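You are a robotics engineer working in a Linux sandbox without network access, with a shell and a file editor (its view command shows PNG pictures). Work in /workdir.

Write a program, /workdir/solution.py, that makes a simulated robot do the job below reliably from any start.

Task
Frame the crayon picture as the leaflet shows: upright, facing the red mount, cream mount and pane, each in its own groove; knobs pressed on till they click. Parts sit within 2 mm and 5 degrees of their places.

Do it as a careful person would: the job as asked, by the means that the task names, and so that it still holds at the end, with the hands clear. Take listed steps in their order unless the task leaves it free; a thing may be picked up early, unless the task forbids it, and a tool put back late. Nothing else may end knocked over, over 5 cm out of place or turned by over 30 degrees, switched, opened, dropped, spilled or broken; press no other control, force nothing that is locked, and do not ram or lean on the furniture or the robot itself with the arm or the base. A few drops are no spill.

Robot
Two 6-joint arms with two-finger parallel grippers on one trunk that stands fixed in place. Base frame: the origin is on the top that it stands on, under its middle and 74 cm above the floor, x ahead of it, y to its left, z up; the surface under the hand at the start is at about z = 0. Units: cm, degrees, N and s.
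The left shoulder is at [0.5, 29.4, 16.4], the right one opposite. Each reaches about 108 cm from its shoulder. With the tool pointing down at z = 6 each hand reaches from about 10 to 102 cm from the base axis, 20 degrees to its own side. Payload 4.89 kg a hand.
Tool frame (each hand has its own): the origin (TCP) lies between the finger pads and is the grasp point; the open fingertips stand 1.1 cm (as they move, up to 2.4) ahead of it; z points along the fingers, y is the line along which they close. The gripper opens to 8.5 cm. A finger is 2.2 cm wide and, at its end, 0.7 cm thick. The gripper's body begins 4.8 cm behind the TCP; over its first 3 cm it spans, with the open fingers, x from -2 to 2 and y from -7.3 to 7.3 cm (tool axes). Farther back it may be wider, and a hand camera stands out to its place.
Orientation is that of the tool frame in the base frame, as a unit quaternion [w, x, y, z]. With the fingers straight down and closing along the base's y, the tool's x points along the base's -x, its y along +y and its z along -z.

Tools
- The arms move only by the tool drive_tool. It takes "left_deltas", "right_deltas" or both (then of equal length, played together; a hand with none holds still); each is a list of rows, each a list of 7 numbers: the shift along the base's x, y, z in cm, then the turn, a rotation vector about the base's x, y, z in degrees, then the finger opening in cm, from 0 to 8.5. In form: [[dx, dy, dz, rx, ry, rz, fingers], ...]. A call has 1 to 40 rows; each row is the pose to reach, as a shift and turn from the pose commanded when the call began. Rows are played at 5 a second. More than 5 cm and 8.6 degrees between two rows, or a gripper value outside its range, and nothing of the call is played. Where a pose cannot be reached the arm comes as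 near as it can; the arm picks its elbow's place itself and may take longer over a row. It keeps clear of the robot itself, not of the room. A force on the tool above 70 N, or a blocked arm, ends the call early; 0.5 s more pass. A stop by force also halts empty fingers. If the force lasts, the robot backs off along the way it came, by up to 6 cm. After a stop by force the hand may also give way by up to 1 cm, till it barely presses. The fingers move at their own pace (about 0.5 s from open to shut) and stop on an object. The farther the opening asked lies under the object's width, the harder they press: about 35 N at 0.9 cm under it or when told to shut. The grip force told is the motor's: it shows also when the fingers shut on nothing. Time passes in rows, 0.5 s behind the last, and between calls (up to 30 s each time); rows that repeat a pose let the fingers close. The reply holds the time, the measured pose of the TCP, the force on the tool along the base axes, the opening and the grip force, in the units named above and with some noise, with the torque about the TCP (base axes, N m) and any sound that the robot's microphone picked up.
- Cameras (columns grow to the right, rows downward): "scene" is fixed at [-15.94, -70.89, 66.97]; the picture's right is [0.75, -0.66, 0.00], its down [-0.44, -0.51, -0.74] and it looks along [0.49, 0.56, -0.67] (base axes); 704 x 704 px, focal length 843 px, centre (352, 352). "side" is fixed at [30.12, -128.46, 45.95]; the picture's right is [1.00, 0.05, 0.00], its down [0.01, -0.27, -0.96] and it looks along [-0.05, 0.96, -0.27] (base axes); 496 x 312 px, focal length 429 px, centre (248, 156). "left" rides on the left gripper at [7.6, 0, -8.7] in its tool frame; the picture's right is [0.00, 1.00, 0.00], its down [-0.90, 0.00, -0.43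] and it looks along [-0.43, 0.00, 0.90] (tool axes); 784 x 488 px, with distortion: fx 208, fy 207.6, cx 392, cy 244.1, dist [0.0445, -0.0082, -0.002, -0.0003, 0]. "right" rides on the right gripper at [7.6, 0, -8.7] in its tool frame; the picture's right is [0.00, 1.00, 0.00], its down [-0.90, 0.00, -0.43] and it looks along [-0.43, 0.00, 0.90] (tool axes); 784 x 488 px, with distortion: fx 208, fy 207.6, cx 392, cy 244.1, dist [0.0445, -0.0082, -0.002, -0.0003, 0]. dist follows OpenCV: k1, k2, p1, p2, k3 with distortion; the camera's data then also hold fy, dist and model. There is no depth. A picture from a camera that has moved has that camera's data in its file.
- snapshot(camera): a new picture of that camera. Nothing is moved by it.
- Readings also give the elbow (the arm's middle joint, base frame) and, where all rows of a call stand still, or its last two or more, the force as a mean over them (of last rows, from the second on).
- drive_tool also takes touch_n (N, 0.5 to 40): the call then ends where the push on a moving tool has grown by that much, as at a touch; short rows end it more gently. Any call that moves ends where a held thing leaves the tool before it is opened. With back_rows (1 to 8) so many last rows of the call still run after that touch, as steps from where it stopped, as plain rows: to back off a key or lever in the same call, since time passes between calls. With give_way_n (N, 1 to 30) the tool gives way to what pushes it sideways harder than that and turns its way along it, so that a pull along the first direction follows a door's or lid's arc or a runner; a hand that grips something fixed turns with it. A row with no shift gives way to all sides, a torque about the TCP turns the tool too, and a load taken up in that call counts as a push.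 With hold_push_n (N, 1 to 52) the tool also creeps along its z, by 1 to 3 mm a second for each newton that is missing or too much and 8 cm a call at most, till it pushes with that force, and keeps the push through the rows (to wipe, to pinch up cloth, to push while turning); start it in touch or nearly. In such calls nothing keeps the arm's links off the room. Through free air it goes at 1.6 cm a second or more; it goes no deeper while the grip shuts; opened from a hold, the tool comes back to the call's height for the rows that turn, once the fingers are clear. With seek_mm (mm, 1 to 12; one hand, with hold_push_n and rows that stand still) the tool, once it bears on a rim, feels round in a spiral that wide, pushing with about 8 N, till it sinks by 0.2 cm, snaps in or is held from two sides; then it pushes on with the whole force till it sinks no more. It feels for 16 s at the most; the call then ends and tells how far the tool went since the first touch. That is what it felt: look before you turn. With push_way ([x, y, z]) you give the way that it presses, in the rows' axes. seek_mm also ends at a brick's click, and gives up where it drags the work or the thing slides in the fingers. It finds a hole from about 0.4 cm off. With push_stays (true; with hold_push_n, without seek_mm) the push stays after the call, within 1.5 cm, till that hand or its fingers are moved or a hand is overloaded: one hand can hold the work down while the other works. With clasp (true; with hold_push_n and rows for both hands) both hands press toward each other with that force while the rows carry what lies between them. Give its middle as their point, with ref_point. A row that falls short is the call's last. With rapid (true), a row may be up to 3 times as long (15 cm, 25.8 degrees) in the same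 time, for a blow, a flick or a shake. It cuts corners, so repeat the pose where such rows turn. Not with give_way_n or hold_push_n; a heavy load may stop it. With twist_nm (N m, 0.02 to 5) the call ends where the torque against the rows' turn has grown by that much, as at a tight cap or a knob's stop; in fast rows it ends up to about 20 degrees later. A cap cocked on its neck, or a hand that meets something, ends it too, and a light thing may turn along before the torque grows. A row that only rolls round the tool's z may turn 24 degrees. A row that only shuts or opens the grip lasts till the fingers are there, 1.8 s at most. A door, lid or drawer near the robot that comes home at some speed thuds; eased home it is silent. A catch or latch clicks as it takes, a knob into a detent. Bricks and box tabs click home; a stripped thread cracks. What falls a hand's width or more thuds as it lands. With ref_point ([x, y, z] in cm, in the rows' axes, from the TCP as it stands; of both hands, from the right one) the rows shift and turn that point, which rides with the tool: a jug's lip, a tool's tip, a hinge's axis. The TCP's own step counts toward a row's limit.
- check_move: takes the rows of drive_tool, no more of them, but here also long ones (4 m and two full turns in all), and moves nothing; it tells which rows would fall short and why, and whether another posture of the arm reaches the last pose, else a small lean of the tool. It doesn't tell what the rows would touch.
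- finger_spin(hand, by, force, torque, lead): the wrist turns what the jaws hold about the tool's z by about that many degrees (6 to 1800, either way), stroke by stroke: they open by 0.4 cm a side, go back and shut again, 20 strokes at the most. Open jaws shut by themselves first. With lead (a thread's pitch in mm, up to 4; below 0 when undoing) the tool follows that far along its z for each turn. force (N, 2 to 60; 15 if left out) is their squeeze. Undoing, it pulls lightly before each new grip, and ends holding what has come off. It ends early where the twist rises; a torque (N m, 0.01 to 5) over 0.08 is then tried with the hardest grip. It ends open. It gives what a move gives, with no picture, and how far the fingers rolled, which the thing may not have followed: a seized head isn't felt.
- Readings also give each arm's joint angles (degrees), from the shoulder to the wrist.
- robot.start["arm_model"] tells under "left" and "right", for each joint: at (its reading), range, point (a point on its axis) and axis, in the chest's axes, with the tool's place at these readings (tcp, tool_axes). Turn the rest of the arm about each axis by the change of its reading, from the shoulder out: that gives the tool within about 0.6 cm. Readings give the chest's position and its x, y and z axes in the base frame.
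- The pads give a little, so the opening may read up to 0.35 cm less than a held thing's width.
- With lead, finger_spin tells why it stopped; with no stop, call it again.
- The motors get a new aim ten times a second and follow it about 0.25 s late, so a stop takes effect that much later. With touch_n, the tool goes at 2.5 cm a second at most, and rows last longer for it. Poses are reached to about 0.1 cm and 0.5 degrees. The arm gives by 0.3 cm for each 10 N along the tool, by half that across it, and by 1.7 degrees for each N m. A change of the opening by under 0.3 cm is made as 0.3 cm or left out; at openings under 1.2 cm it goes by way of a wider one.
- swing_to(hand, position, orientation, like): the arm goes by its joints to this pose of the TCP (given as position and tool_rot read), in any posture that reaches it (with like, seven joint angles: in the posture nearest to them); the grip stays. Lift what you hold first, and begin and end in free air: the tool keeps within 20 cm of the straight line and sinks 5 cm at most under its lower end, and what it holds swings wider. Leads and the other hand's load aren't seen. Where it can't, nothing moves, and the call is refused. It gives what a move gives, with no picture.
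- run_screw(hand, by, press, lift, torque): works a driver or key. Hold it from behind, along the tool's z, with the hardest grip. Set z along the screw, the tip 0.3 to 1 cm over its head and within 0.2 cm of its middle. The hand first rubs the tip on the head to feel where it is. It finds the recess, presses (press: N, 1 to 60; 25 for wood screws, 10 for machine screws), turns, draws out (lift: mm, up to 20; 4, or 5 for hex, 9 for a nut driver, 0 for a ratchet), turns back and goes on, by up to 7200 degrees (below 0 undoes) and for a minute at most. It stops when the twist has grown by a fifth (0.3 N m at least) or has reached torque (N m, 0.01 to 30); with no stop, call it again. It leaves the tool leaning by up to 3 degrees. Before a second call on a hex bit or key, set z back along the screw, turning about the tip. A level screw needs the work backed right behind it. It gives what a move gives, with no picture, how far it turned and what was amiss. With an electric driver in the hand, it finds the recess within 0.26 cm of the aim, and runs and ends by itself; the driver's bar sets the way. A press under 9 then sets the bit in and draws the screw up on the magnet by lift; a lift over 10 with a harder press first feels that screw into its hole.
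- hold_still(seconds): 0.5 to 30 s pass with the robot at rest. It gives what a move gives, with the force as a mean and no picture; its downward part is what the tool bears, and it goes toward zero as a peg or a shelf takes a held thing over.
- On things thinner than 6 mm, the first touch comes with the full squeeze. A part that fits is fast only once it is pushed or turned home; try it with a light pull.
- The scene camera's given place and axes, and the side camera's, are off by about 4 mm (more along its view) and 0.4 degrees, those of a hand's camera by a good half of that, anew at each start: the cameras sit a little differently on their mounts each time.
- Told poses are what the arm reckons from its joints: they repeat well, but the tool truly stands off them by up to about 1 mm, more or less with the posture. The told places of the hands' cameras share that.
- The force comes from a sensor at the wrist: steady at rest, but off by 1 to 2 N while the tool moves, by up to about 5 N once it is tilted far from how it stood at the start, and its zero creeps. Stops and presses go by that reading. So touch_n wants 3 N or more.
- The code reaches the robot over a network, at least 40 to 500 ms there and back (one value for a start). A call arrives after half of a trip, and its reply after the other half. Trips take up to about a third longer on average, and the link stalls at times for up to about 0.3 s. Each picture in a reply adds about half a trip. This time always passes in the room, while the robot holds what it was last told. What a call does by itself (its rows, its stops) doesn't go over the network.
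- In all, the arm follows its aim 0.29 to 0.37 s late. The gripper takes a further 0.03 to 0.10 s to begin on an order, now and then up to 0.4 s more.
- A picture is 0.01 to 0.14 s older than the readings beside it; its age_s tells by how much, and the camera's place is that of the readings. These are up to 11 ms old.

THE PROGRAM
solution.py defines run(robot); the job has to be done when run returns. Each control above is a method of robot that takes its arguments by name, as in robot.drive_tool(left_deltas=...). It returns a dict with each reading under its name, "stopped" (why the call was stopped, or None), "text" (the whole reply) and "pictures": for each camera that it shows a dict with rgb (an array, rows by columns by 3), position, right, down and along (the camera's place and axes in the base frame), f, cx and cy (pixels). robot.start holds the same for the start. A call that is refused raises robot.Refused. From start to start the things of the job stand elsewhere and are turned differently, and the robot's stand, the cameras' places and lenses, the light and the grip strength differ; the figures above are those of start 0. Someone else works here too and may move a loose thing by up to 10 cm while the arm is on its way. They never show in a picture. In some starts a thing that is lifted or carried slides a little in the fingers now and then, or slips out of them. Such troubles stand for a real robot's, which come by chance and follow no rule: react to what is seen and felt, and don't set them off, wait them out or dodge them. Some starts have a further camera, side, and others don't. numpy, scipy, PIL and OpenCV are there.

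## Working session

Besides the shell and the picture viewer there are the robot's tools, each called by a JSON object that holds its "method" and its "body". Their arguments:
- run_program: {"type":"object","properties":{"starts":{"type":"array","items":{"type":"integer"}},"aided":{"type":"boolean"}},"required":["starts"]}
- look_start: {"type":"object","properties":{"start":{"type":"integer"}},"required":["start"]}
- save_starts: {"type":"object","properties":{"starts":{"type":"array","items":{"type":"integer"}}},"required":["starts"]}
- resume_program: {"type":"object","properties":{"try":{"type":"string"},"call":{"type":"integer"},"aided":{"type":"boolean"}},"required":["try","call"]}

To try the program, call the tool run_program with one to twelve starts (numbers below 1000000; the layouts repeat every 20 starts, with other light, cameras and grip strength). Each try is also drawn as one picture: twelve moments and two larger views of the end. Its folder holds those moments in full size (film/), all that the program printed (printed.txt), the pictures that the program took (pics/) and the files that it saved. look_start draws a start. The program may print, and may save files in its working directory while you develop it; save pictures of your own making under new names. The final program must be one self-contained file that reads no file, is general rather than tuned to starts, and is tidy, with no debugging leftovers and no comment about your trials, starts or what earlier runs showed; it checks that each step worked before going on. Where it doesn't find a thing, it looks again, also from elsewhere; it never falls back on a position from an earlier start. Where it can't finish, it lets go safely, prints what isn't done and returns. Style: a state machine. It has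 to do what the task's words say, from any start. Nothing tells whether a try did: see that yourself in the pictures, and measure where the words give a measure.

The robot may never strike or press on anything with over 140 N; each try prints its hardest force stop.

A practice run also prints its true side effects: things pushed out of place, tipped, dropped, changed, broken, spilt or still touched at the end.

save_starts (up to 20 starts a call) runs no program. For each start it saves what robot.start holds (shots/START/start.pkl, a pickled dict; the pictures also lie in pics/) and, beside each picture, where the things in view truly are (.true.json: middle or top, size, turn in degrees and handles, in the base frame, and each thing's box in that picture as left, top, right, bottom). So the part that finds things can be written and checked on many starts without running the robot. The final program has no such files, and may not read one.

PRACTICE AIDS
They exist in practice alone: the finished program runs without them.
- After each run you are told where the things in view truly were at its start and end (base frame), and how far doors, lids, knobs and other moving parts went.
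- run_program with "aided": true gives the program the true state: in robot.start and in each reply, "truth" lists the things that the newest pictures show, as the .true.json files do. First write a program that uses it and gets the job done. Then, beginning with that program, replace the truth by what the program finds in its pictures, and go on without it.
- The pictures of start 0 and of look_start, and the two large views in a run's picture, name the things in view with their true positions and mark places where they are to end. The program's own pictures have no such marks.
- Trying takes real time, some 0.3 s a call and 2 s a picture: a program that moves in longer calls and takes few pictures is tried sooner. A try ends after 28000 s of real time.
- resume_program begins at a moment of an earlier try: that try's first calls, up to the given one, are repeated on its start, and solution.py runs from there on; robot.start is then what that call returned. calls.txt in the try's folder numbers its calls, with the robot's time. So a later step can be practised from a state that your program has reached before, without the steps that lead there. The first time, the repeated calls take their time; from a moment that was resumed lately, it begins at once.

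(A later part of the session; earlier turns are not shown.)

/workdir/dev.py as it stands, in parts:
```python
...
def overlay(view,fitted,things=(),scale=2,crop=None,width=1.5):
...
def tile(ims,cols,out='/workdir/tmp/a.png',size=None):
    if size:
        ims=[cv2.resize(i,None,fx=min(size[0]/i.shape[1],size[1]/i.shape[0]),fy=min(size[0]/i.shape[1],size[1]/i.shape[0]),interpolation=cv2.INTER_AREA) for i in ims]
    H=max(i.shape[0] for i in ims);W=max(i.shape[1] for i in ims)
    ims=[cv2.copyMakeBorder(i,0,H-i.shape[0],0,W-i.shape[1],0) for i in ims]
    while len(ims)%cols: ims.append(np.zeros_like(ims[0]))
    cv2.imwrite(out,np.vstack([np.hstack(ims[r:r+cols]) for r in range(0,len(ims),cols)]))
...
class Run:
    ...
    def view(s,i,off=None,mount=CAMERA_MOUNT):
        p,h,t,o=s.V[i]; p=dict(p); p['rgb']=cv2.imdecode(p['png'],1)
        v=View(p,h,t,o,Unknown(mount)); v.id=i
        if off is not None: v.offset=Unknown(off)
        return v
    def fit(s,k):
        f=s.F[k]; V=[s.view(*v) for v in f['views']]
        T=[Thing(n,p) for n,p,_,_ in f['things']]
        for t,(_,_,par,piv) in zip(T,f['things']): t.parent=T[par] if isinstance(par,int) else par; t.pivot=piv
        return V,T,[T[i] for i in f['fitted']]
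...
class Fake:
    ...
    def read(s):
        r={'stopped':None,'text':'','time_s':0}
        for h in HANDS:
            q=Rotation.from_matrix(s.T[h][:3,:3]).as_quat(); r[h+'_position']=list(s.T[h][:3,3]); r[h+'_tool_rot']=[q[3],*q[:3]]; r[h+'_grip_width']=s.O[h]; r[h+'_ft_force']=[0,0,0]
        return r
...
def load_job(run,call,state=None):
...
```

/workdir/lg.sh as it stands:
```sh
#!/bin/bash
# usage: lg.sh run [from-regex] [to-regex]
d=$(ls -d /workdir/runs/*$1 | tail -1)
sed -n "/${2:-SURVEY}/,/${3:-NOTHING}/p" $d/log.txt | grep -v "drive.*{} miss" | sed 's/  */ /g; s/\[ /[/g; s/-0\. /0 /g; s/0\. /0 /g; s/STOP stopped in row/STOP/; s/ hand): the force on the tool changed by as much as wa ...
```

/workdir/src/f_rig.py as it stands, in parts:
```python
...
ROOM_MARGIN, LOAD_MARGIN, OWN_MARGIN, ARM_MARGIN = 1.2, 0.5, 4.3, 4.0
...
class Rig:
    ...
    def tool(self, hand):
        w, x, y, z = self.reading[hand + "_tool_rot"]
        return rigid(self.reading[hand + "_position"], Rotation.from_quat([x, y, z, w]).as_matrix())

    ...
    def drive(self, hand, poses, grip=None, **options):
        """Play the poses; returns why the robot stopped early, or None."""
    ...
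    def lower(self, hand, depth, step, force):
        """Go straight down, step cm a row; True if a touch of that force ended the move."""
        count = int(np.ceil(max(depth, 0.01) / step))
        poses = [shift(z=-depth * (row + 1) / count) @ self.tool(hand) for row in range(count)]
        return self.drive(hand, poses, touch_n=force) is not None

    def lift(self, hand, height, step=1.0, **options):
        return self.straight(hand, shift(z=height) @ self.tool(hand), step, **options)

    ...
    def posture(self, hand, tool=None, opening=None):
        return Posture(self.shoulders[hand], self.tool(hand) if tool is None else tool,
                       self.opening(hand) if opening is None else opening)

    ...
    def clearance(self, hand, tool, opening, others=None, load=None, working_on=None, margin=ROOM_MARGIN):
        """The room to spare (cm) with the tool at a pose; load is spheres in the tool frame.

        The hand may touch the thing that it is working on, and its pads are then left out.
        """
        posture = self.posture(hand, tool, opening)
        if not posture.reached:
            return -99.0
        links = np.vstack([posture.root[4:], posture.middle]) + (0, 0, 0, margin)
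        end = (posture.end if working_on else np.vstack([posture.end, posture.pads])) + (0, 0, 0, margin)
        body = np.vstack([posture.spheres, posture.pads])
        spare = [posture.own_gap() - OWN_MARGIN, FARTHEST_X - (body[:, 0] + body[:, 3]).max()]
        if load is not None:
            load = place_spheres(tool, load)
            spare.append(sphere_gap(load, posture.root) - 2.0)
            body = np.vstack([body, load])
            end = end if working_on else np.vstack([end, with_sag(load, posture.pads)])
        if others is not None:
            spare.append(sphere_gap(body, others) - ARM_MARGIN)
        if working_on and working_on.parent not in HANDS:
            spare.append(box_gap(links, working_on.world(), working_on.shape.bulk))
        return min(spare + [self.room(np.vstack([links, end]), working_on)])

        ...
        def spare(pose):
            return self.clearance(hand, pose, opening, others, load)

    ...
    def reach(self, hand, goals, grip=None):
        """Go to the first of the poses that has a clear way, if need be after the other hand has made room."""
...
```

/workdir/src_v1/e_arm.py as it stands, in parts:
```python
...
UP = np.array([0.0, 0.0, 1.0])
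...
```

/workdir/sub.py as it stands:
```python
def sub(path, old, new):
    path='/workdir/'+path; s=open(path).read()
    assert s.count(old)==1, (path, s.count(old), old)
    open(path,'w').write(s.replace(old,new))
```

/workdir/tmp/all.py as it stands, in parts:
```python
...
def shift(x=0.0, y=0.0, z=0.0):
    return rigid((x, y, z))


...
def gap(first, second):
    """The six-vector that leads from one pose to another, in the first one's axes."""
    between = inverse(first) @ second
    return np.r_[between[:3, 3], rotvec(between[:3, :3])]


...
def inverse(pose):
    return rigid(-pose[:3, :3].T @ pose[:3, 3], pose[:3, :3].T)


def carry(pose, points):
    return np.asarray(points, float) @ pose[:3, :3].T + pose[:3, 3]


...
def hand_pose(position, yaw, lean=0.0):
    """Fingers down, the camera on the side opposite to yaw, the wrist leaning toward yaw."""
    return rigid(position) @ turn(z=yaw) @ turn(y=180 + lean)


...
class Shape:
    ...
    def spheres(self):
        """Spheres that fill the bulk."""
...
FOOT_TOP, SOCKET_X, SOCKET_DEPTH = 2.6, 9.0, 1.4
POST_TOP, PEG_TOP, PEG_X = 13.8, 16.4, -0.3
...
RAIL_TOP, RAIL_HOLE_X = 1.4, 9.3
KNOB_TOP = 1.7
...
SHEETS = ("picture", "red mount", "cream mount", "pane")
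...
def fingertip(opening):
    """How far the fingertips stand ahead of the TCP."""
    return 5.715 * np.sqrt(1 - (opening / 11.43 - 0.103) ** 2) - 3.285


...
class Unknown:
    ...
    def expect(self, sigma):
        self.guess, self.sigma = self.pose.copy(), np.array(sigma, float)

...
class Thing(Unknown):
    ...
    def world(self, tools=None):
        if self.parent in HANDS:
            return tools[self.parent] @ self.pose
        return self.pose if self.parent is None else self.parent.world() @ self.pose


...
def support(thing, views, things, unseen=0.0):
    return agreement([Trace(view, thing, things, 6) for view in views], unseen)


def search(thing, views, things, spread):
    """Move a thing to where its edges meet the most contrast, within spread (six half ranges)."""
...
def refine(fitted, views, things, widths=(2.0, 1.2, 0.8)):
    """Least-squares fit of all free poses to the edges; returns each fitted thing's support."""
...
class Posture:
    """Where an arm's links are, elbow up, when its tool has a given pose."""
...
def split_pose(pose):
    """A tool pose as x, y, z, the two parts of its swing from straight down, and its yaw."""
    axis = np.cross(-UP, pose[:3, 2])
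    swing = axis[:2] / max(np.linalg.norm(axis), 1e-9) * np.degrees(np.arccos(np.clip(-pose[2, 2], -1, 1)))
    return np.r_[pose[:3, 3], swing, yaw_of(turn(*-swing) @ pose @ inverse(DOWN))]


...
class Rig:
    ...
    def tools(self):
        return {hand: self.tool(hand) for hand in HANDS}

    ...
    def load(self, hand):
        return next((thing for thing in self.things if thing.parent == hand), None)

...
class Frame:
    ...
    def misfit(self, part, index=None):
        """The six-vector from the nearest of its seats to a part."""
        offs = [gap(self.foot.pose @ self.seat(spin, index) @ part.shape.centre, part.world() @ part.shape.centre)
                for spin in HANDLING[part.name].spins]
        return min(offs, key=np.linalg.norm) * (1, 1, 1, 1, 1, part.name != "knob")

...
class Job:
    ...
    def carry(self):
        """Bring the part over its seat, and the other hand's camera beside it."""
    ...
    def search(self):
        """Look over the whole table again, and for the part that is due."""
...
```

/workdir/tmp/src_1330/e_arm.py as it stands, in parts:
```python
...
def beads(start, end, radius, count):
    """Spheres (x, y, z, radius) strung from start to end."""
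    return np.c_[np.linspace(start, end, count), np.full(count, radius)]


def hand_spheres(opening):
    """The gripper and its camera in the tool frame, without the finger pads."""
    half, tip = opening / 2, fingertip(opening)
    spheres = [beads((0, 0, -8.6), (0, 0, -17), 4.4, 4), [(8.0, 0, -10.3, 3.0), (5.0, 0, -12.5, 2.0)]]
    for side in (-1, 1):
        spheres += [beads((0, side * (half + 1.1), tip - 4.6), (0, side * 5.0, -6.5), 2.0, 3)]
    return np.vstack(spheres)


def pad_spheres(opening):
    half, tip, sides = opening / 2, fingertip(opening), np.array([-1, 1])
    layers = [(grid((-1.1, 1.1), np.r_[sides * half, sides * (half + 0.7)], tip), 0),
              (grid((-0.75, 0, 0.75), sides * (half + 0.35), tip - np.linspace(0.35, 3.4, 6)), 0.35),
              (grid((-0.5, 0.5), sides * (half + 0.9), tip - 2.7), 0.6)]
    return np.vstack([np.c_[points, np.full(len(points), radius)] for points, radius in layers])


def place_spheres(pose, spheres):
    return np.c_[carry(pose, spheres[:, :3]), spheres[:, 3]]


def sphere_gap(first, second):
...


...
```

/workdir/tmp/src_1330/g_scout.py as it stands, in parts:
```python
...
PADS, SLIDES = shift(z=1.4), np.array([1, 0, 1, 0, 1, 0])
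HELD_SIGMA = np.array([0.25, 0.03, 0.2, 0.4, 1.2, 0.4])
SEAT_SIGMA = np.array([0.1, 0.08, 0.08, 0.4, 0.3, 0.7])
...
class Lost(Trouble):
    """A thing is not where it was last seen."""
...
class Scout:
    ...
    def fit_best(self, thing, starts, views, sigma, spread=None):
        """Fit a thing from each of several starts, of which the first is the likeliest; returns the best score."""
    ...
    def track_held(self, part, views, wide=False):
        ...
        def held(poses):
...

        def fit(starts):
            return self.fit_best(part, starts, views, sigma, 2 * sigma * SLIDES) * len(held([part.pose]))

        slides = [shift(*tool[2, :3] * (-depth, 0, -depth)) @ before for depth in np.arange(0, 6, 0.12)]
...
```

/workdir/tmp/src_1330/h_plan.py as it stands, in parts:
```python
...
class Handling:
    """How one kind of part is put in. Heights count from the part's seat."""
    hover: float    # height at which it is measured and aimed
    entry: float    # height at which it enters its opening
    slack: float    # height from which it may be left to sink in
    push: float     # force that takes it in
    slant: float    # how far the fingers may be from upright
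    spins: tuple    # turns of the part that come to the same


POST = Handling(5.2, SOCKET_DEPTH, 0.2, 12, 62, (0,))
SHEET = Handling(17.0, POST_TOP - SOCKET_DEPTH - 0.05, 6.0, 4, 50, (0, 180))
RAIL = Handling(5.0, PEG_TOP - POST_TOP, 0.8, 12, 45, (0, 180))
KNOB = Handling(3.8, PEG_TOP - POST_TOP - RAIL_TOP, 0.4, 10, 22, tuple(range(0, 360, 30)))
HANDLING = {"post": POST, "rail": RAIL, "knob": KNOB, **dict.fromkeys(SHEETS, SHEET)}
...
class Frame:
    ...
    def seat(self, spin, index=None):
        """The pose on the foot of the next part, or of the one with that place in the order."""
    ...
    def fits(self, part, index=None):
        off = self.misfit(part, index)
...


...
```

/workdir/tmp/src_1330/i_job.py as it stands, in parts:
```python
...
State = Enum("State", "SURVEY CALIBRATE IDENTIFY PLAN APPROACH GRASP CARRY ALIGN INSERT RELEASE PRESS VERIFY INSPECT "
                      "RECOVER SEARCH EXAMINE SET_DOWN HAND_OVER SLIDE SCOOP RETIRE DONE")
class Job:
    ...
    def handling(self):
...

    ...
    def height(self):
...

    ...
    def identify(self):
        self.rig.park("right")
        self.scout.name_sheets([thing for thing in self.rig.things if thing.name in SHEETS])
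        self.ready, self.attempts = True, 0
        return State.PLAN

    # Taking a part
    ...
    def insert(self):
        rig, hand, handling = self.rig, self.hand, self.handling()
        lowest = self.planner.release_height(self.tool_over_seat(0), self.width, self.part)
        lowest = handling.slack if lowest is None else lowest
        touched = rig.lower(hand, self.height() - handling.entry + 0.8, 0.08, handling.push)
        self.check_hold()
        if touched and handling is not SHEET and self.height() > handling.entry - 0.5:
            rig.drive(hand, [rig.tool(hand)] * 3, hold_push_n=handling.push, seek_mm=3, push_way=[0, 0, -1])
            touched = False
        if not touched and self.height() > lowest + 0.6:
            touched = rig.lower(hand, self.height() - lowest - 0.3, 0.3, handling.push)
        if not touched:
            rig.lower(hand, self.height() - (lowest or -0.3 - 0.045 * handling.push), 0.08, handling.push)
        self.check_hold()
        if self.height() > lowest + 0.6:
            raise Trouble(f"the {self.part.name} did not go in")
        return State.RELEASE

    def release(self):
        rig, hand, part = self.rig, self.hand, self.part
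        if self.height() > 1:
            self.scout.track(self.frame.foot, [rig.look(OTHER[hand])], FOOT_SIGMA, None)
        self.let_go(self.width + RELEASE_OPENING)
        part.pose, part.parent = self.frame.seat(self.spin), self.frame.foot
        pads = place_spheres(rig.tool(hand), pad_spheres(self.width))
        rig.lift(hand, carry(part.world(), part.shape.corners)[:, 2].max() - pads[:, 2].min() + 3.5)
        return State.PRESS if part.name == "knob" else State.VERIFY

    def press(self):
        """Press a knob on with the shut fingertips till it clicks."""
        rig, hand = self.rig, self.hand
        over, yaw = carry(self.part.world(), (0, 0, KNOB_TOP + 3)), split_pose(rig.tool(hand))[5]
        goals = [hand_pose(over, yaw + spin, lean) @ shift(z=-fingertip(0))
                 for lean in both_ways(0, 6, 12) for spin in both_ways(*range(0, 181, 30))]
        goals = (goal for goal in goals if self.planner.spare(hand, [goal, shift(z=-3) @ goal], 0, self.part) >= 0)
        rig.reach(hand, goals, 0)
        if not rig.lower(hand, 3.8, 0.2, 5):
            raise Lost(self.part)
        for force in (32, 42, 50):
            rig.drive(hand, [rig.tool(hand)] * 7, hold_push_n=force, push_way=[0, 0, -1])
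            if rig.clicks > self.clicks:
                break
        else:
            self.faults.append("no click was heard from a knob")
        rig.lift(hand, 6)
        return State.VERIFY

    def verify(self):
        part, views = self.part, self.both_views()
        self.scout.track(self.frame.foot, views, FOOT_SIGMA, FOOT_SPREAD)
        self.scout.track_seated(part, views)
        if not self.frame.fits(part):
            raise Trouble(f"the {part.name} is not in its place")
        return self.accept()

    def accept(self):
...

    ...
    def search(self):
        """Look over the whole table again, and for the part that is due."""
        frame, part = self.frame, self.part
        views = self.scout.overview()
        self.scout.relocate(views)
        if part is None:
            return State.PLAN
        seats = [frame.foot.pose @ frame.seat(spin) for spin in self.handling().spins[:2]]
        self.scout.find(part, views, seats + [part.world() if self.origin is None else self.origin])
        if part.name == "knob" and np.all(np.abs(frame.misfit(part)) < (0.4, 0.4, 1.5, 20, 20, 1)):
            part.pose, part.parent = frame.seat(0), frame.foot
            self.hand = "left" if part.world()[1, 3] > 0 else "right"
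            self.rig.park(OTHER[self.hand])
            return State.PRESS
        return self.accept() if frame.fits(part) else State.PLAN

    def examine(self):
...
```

```bash
cd /workdir && cat > tmp/l2.py <<'E'
from dev import *
from scipy.optimize import minimize
sh,out=pickle.load(open('runs/029_start134/probe.pkl','rb'))
import collections
print(collections.Counter(re.sub(r'[\d.]+','N',o[2])[:110] for o in out).most_common(6))
D=[]
for hand,poses,text,_ in out:
    m=re.search(r'\(row (\d+): the arm would meet the robot',text)
    def S(i): p=Posture(sh[hand],poses[i],8.5); return np.vstack([p.spheres[8:],p.pads[::8]])
    if m:
        k=int(m.group(1))-1; D.append((S(k),1)); 
        if k: D.append((S(k-1),0))
    elif text.startswith('every'): D.append((S(-1),0))
X=np.array([d[0] for d in D]); y=np.array([d[1] for d in D]); print(X.shape,y.sum())
def seg(X,a,b):
    a,b=np.array(a,float),np.array(b,float); t=np.clip((X[...,:3]-a)@(b-a)/((b-a)@(b-a)),0,1); return (np.linalg.norm(X[...,:3]-a-t[...,None]*(b-a),axis=-1)-X[...,3]).min(1)
def g(p): return np.min([seg(X,(p[0],0,0),(p[0],0,p[1]))-p[2],seg(X,(p[3],0,16),(p[4],0,70))-p[5],seg(X,(-8,0,p[6]),(p[7],0,p[6]))-p[8]],0)
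def loss(p): d=g(p)*(1-2*y); return np.sum(np.log1p(np.exp(-2*d)))
r=minimize(loss,[0,12,7,0,-14,5,16,4,5],method='Nelder-Mead',options=dict(maxiter=1500)); print(r.x,r.fun)
d=g(r.x); print('fail gaps',np.sort(d[y==1])[-12:],'ok gaps',np.sort(d[y==0])[:12])
p=[0,13,8,0,-12,6,16,4,6]; d=g(p); print('fail gaps',np.sort(d[y==1])[-12:],'ok gaps',np.sort(d[y==0])[:12])
E
./py tmp/l2.py
```

```text
[('every row is in reach', 492), ("right hand would fall short: row N (row N: the arm would meet the robot's body; short by N cm and N degrees; n", 8), ("left hand would fall short: row N (row N: the arm would meet the robot's body; short by N cm and N degrees; no", 7), ("left hand would fall short: row N, N (row N: the arm would meet the robot's body; short by N cm and N degrees;", 3), ("right hand would fall short: row N, N (row N: the arm would meet the robot's body; short by N cm and N degrees", 3), ("right hand would fall short: row N, N, N (row N: the arm would meet the robot's body; short by N cm and N degr", 3)]
(548, 58, 4) 28
[  0.007   8.694   2.996   0.002 -15.08    0.097  -3.962   8.266   4.756] 39.4850713515027
fail gaps [0.113 0.126 0.224 0.242 0.253 0.293 0.298 0.501 0.537 0.7   1.043 1.673] ok gaps [-0.527 -0.477 -0.401 -0.294 -0.244 -0.153 -0.137 -0.088 -0.072  0.074  0.146  0.326]
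fail gaps [-6.36  -6.346 -6.337 -6.056 -5.952 -5.937 -5.757 -5.628 -5.549 -5.362 -5.28  -4.931] ok gaps [-7.902 -7.691 -7.668 -7.637 -7.623 -7.458 -7.344 -7.051 -7.022 -6.925 -6.892 -6.89 ]
```

```bash
cd /workdir && cat > tmp/l2.py <<'E'
from dev import *
for run,call in (('028_start128',231),):
    job=load_job(run,call); fr=job.frame
    for i,p in enumerate(fr.parts): print(p.name,fr.misfit(p,i))
    print([carry(p.pose,(PEG_X,0,PEG_TOP)) for p in fr.parts[:2]], split_pose(job.part.pose@np.eye(4)))
R=Run('028_start128'); V,T,F=R.fit(222)
tile([overlay(V[1],F,T,4,(200,0,600,260)),cv2.resize(R.view(64).rgb[...,::-1].astype(np.uint8),None,fx=2,fy=2)],1,size=(1500,800))
for run in ('028_start122','028_start127','028_start103','027_start43'):
    S=pickle.load(open(glob.glob('/workdir/runs/*'+run)[-1]+'/states.pkl','rb'))
    n=[s[0] for s in S if s[1]=='insert'][-3]; job=load_job(run,n,'insert'); fr=job.frame
    print(run,job.part.name,[carry(p.pose,(PEG_X,0,PEG_TOP)) for p in fr.parts[:2]])
E
./py tmp/l2.py
```

```text
post [ 0.034 -0.015  0.027  0.084  0.071  0.213]
post [ 0.02   0.005 -0.009  0.027 -0.041 -0.217]
picture [-0.009  0.057  0.008  0.246  0.077  0.213]
red mount [ 0.003  0.008 -0.03   0.066  0.007  0.061]
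cream mount [ 0.006  0.02   0.002 -0.091 -0.011  0.14 ]
pane [ 0.02   0.03  -0.005 -0.013  0.05   0.172]
[array([-9.254, -0.03 , 17.627]), array([ 9.287, -0.002, 17.591])] [-0.036 -0.006  1.883 -0.118  0.012 -0.151]
028_start122 rail [array([-9.292, -0.057, 17.603]), array([ 9.258, -0.043, 17.609])]
028_start127 rail [array([-9.314, -0.047, 17.589]), array([ 9.293, -0.039, 17.602])]
028_start103 rail [array([-9.266, -0.026, 17.6  ]), array([ 9.28 ,  0.019, 17.598])]
027_start43 rail [array([-9.278, -0.076, 17.599]), array([ 9.274, -0.025, 17.613])]
```

View /workdir/tmp/a.png

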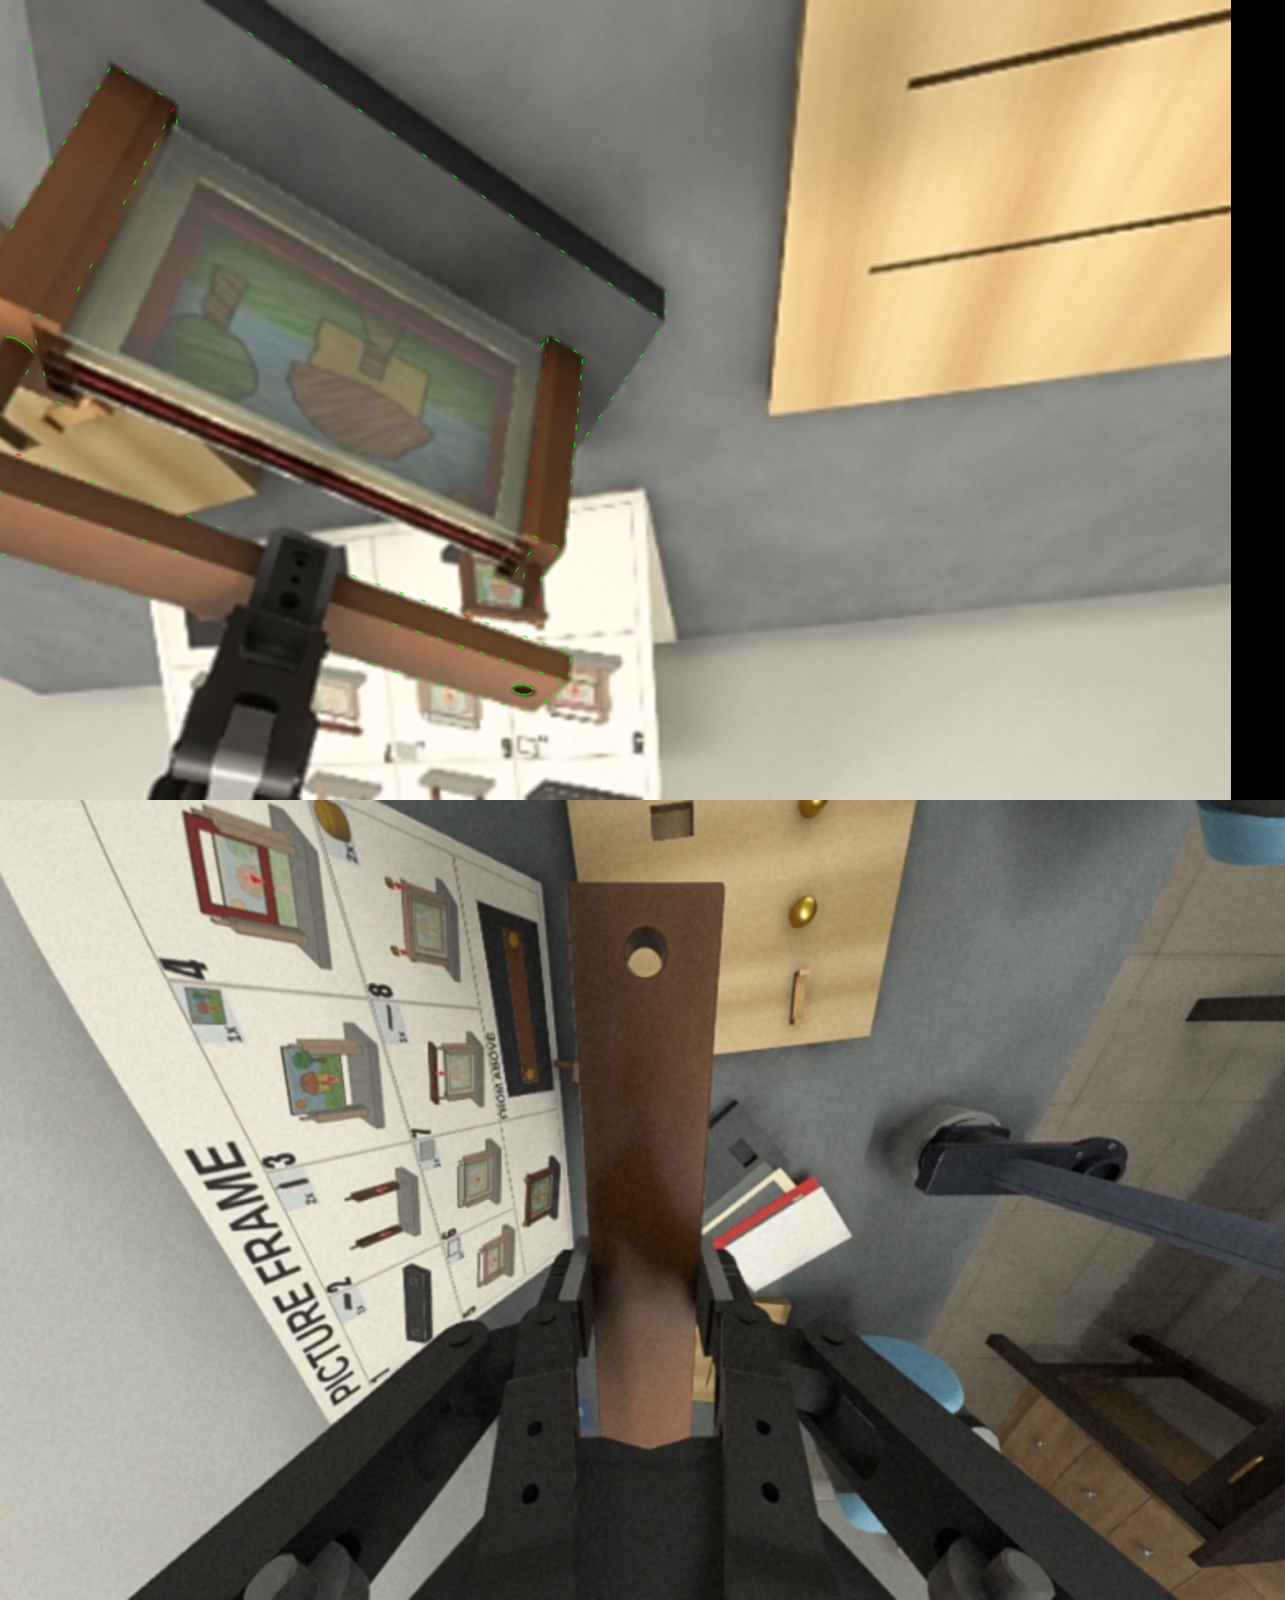

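```bash
cd /workdir && cat > tmp/l2.py <<'E'
from dev import *
R=Run('028_start132'); V,T,F=R.fit(163)
tile([overlay(v,F[1:2],T,2) for v in V],1,size=(1300,800))
for v in V: print(v.hand,split_pose(v.tools[v.hand]),support(F[1],[v],T))
print(gap(inverse(load_job('028_start132',150).part.pose),inverse(F[1].pose)))
E
./py tmp/l2.py
```

```text
left [ 31.1     8.06   31.02   38.311 -15.788  67.571] 0.40213370966612993
right [  45.4     -3.85    30.96     0.59    27.273 -126.864] 0.6148309922419912
[-0.099 -0.01   0.001 -0.688  0.203  0.395]
```

View /workdir/tmp/a.png

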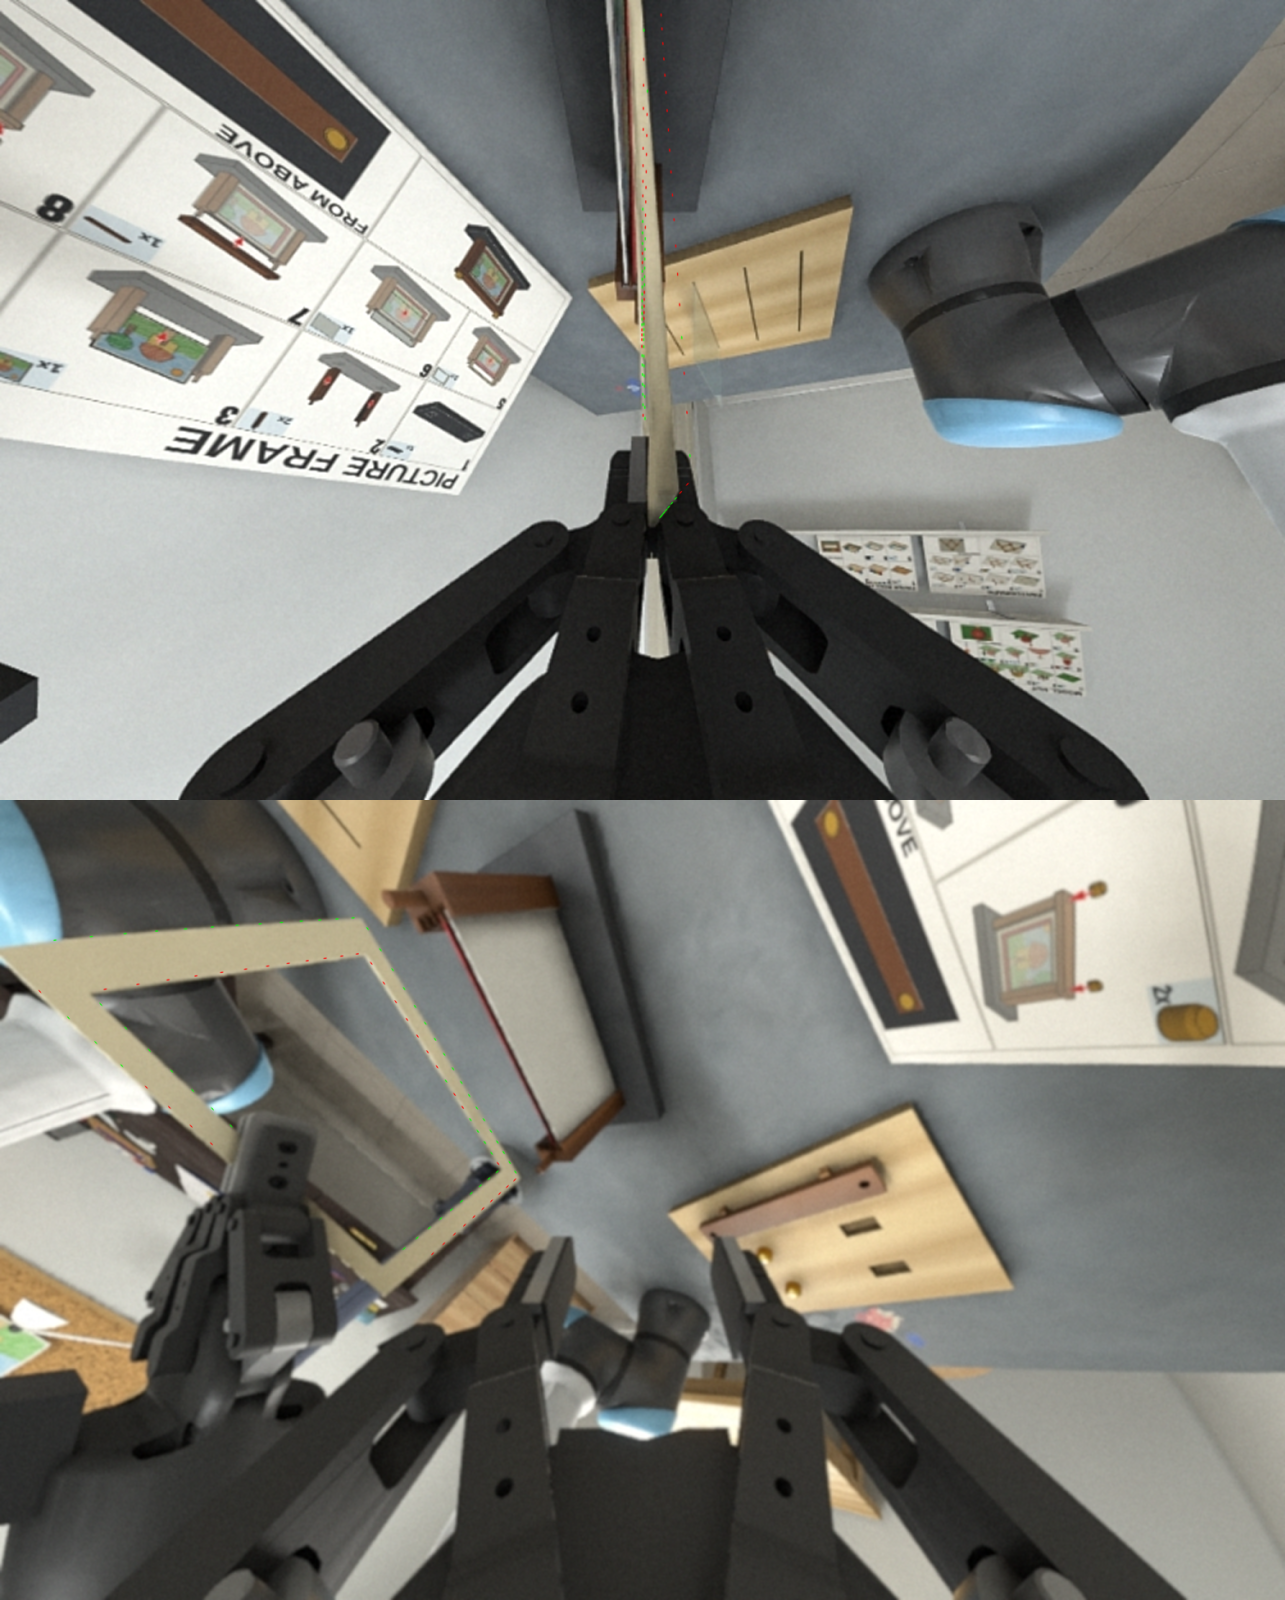

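```bash
cd /workdir && cat > tmp/l2.py <<'E'
from dev import *
R=Run('028_start132'); V,T,F=R.fit(163); p=F[1]; b=p.pose.copy()
ims=[overlay(V[1],[p],T,4,(0,50,340,330))]
print('in tool',split_pose(inverse(b)), 'off',gap(np.eye(4),V[1].offset.pose))
for vs in (V,V[1:]):
    p.pose=b; p.expect((0.5,0.3,0.5,3,3,3)); search(p,vs,T,(0.5,0.2,0.5,2,2,2)); p.expect((0.5,0.3,0.5,3,3,3)); print(refine([p],vs,T,(3,2,1.2,0.8)),gap(b@p.pivot,p.pose@p.pivot),[support(p,[v],T) for v in V])
    if len(vs)==2: ims+=[overlay(V[1],[p],T,4,(0,50,340,330)),overlay(V[0],[p],T,4,(300,0,500,340))]
tile(ims,3,size=(700,700))
E
./py tmp/l2.py; W=250 ./lg.sh 028_start132 "plan left cream" "INSERT cream" | grep "fit\|joint"
```

```text
in tool [ -0.047  -0.01   11.327   0.754 -41.632  -0.132] off [-0.005 -0.055 -0.004 -0.004 -0.007  0.086]
[0.6656486675363322] [-0.041 -0.08  -0.051  0.725  0.406 -1.324] [0.811846675358548, 0.6027696532235877]
[0.6316339477052333] [-0.031 -0.214 -0.069 -0.418  0.177 -0.296] [0.365454466972006, 0.6340092271314841]
 382.1 fit#146 board [43] 0.90 moved [-0.08 -0.02 0 0 0 -0.01]
 382.1 fit#149 cream mount [43] 0.83 moved [0 0.22 0 1.1 0 0.1 ]
 403.5 fit#153 board [45] 0.91 moved [-0.01 0 0 0 0 -0.1 ]
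 410.1 fit#156 foot [46, 47] 0.82 moved [-0.1 -0.02 -0.01 0 0 0.01]
 410.1 fit#159 cream mount [46, 47] 0.56 moved [0.1 0 -0.07 0.38 -0.45 -0.22]
 410.1 fit#162 cream mount [46, 47] 0.45 moved [0.09 -0.01 -0.05 0.14 -0.23 -0.12]
 410.1 joint#163 [46, 47] foot 0.81 [-0.01 0.01 0.01 0 -0.01 -0.05] | cream mount 0.55 [-0.01 -0.01 0.07 0.3 0.25 -0.18] | post 0.66 [0.02 0.01 0 -0.01 0.04 0.09] | post 0.70 [0.02 -0.01 0.01 -0.01 0.05 -0.08] off [-0.01 -0.05 0 0 -0.01 0.09]
```

View /workdir/tmp/a.png

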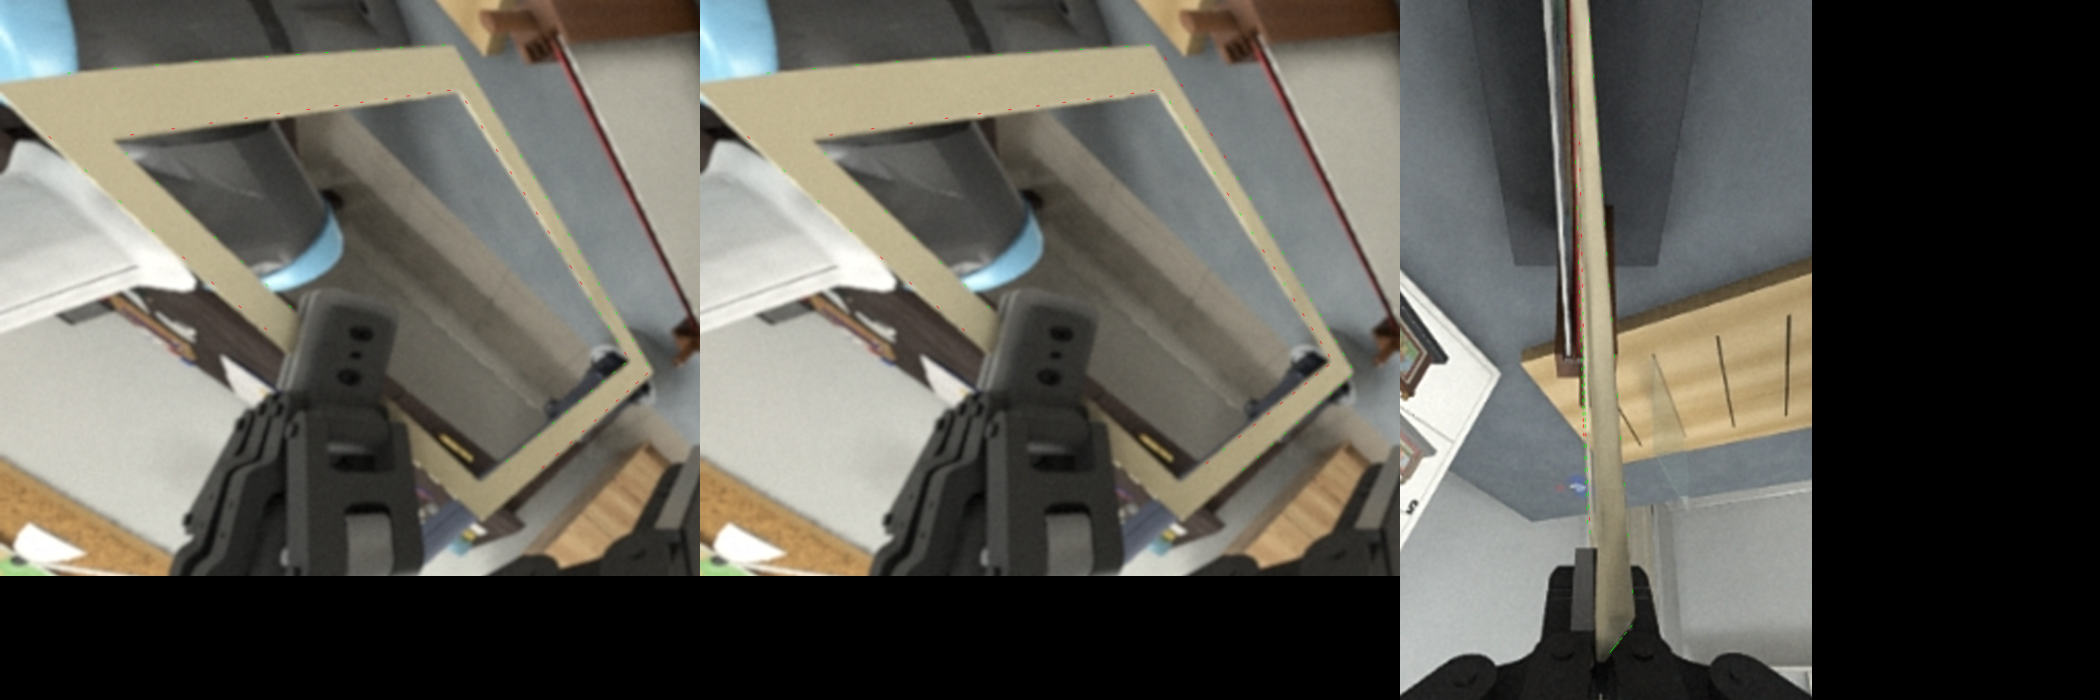

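```bash
cd /workdir && cat > tmp/e.py <<'E'
from sub import sub
sub('src/e_arm.py','''def hand_spheres(opening):''','''TRUNK = np.vstack([beads((0, 0, 4), (0, 0, 14), 7.5, 3), beads((0, 0, 16), (-16, 0, 72), 4.5, 14)])


def hand_spheres(opening):''')
sub('src/f_rig.py','''        if others is not None:
            spare.append(sphere_gap(body, others) - ARM_MARGIN)
''','''        spare.append(sphere_gap(body, TRUNK))
        if others is not None:
            spare.append(sphere_gap(body, others) - ARM_MARGIN)
''')
sub('src/g_scout.py','''HELD_SIGMA = np.array([0.25, 0.03, 0.2, 0.4, 1.2, 0.4])''','''HELD_SIGMA, ASKEW = np.array([0.25, 0.03, 0.2, 0.4, 1.2, 0.4]), np.array([0, 0.1, 0, 2, 0, 2])''')
sub('src/g_scout.py','''            return self.fit_best(part, starts, views, sigma, 2 * sigma * SLIDES) * len(held([part.pose]))
''','''            score = self.fit_best(part, starts, views, sigma, 2 * sigma * SLIDES)
            if part.name in SHEETS:
                score = self.fit(part, views, np.maximum(sigma, ASKEW / 2), ASKEW)
            return score * len(held([part.pose]))
''')
sub('src/h_plan.py','''    slack: float    # height from which it may be left to sink in
''','''    caught: float   # height below which it is safely in its opening
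    slack: float    # height from which it may be left to sink in
''')
sub('src/h_plan.py','''POST = Handling(5.2, SOCKET_DEPTH, 0.2, 12, 62, (0,))
SHEET = Handling(17.0, POST_TOP - SOCKET_DEPTH - 0.05, 6.0, 4, 50, (0, 180))
RAIL = Handling(5.0, PEG_TOP - POST_TOP, 0.8, 12, 45, (0, 180))
KNOB = Handling(3.8, PEG_TOP - POST_TOP - RAIL_TOP, 0.4, 10, 22, tuple(range(0, 360, 30)))''','''POST = Handling(5.2, SOCKET_DEPTH, 0.8, 0.2, 12, 62, (0,))
SHEET = Handling(17.0, POST_TOP - SOCKET_DEPTH - 0.05, 7.0, 6.0, 4, 50, (0, 180))
RAIL = Handling(5.0, PEG_TOP - POST_TOP, 2.1, 0.8, 12, 45, (0, 180))
KNOB = Handling(3.8, PEG_TOP - POST_TOP - RAIL_TOP, 0.8, 0.4, 10, 22, tuple(range(0, 360, 30)))''')
sub('src/i_job.py','''        if touched and handling is not SHEET and self.height() > handling.entry - 0.5:''','''        if touched and handling is not SHEET and self.height() > handling.caught:''')
sub('src/i_job.py','''        if self.height() > lowest + 0.6:
            raise''','''        if self.height() > handling.caught:
            raise''')
sub('src/i_job.py','''        part.pose, part.parent = self.frame.seat(self.spin), self.frame.foot
        pads = place_spheres(rig.tool(hand), pad_spheres(self.width))
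        rig.lift(hand, carry(part.world(), part.shape.corners)[:, 2].max() - pads[:, 2].min() + 3.5)
''','''        top = carry(part.pose, part.shape.corners)[:, 2].max()
        part.pose, part.parent = self.frame.seat(self.spin), self.frame.foot
        rig.lift(hand, top - rig.posture(hand).pads[:, 2].min() + 3)
''')
a=open('src/i_job.py').read(); i=a.index('    def press(self):'); j=a.index('    def verify(self):')
a=a[:i]+'''    def press(self):
        """Press a knob on till it clicks, or a sticking rail down at both ends."""
        if self.part.name == "rail":
            for x in (-6.8, 6.8, -6.8):
                self.press_at((x, 0, RAIL_TOP + 2), (15, 25))
        elif not self.press_at((0, 0, KNOB_TOP), (32, 42, 50)):
            self.faults.append("no click was heard from a knob")
        return State.VERIFY

    def press_at(self, point, forces):
        """Press down with the shut fingertips under a point of the part; True at a click."""
        rig, hand, part = self.rig, self.hand, self.part
        over, yaw = carry(part.world(), point) + 3 * UP, split_pose(rig.tool(hand))[5]
        goals = [hand_pose(over, yaw + spin, lean) @ shift(z=-fingertip(0))
                 for lean in both_ways(0, 6, 12) for spin in both_ways(*range(0, 181, 30))]
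        rig.reach(hand, (goal for goal in goals if self.planner.spare(hand, [goal, shift(z=-3) @ goal], 0, part) >= 0), 0)
        if not rig.lower(hand, over[2] - carry(part.world(), part.shape.corners)[:, 2].max() + 0.8, 0.2, 5):
            raise Lost(part)
        for force in forces:
            rig.drive(hand, [rig.tool(hand)] * 7, hold_push_n=force, push_way=[0, 0, -1])
            if rig.clicks > self.clicks:
                break
        rig.lift(hand, 6)
        return rig.clicks > self.clicks

'''+a[j:]
a=a.replace('''        if part.name == "knob" and np.all(np.abs(frame.misfit(part)) < (0.4, 0.4, 1.5, 20, 20, 1)):
            part.pose, part.parent = frame.seat(0), frame.foot
''','''        if frame.fits(part) and part.name != "knob":
            return self.accept()
        if part.name in PROUD and np.all(np.abs(frame.misfit(part)) < PROUD[part.name]):
            part.pose, part.parent = frame.seat(0), frame.foot
''').replace('''        return self.accept() if frame.fits(part) else State.PLAN
''','''        return State.PLAN
''').replace('''EMPTY =''','''PROUD = {"knob": (0.4, 0.4, 1.5, 20, 20, 1), "rail": (0.4, 0.4, 2.1, 8, 6, 2)}  # on the pegs, but not home
EMPTY =''')
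open('src/i_job.py','w').write(a)
E
./py tmp/e.py && python3 build.py log MOST_ATTEMPTS=4 @028_start128:231:insert && sed -n '230,233p' runs/028_start128/calls.txt | cut -c1-200
```

```text
resume 231 insert
2438 lines
230 593.6 s drive_tool
231 596.3 s drive_tool
232 600.7 s drive_tool
233 602.8 s drive_tool
```

{"method": "resume_program", "body": {"try": "028_start128", "call": 231, "aided": true}}

```text
start 128: the program ran to its end; ended at 1195 s after 179 calls; force stops 1, the hardest at 80 N; side effects: none; picture: runs/030_start128/film.png
truly, at the start (base frame, cm): slate frame foot middle [31.2, 6.7, 1.3], turned 45.0 degrees; grooved frame post middle [34.5, -22.3, 8.8], turned -85.0 degrees; grooved frame post middle [35.2, -29.8, 8.8], turned -85.0 degrees; frame top rail middle [27.9, -16.0, 3.3], turned 5.0 degrees; mounted crayon picture middle [25.3, 38.3, 6.7], turned -95.0 degrees; red window mount middle [37.8, 37.3, 6.6], turned -95.0 degrees; cream window mount middle [19.2, 38.7, 6.6], turned -95.0 degrees; acrylic pane middle [31.5, 37.8, 6.6], turned -95.0 degrees; brass frame knob middle [22.6, -23.5, 2.7], turned -85.0 degrees; brass frame knob middle [23.3, -31.0, 2.7], turned -85.0 degrees; picture frame leaflet middle [57.5, -5.2, 13.3], turned -91.0 degrees; sheet board middle [29.4, 37.9, 0.9], turned -95.0 degrees
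truly, at the end (base frame, cm): slate frame foot middle [31.2, 6.7, 1.3], turned 45.0 degrees; grooved frame post middle [41.0, 19.2, 3.2], turned 46.0 degrees; grooved frame post middle [50.3, -6.8, 7.9], turned 91.0 degrees; frame top rail middle [48.1, 10.3, 3.0], turned 95.0 degrees; mounted crayon picture middle [42.7, 3.3, 3.0], turned -95.0 degrees; red window mount middle [36.5, 0.8, 2.1], turned -124.0 degrees; cream window mount middle [33.3, 18.6, 3.4], turned 164.0 degrees; acrylic pane middle [26.3, 18.2, 2.1], turned -158.0 degrees; brass frame knob middle [48.7, 19.6, 1.7], turned -85.0 degrees; brass frame knob middle [23.3, -31.0, 2.7], turned -85.0 degrees; sheet board middle [29.3, 37.9, 0.9], turned -95.0 degrees; picture frame leaflet middle [58.0, -5.2, 13.3], turned -92.0 degrees; frame parts board middle [28.6, -23.9, 1.6], turned -85.0 degrees
verify: the rail is not where it was
verify: the knob is not in its place
align: the knob touched something on its way down
align: the knob touched something on its way down
carry: the foot is not where it was
Not done: the left arm did not arrive (stopped in row 9 (left hand): the force on the tool passed its limit at 80 N (the readings are from after the stop); the commanded pose is now the measured one); the knob is not put in; the knob is not put in
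mounted 7 clicks 1
```

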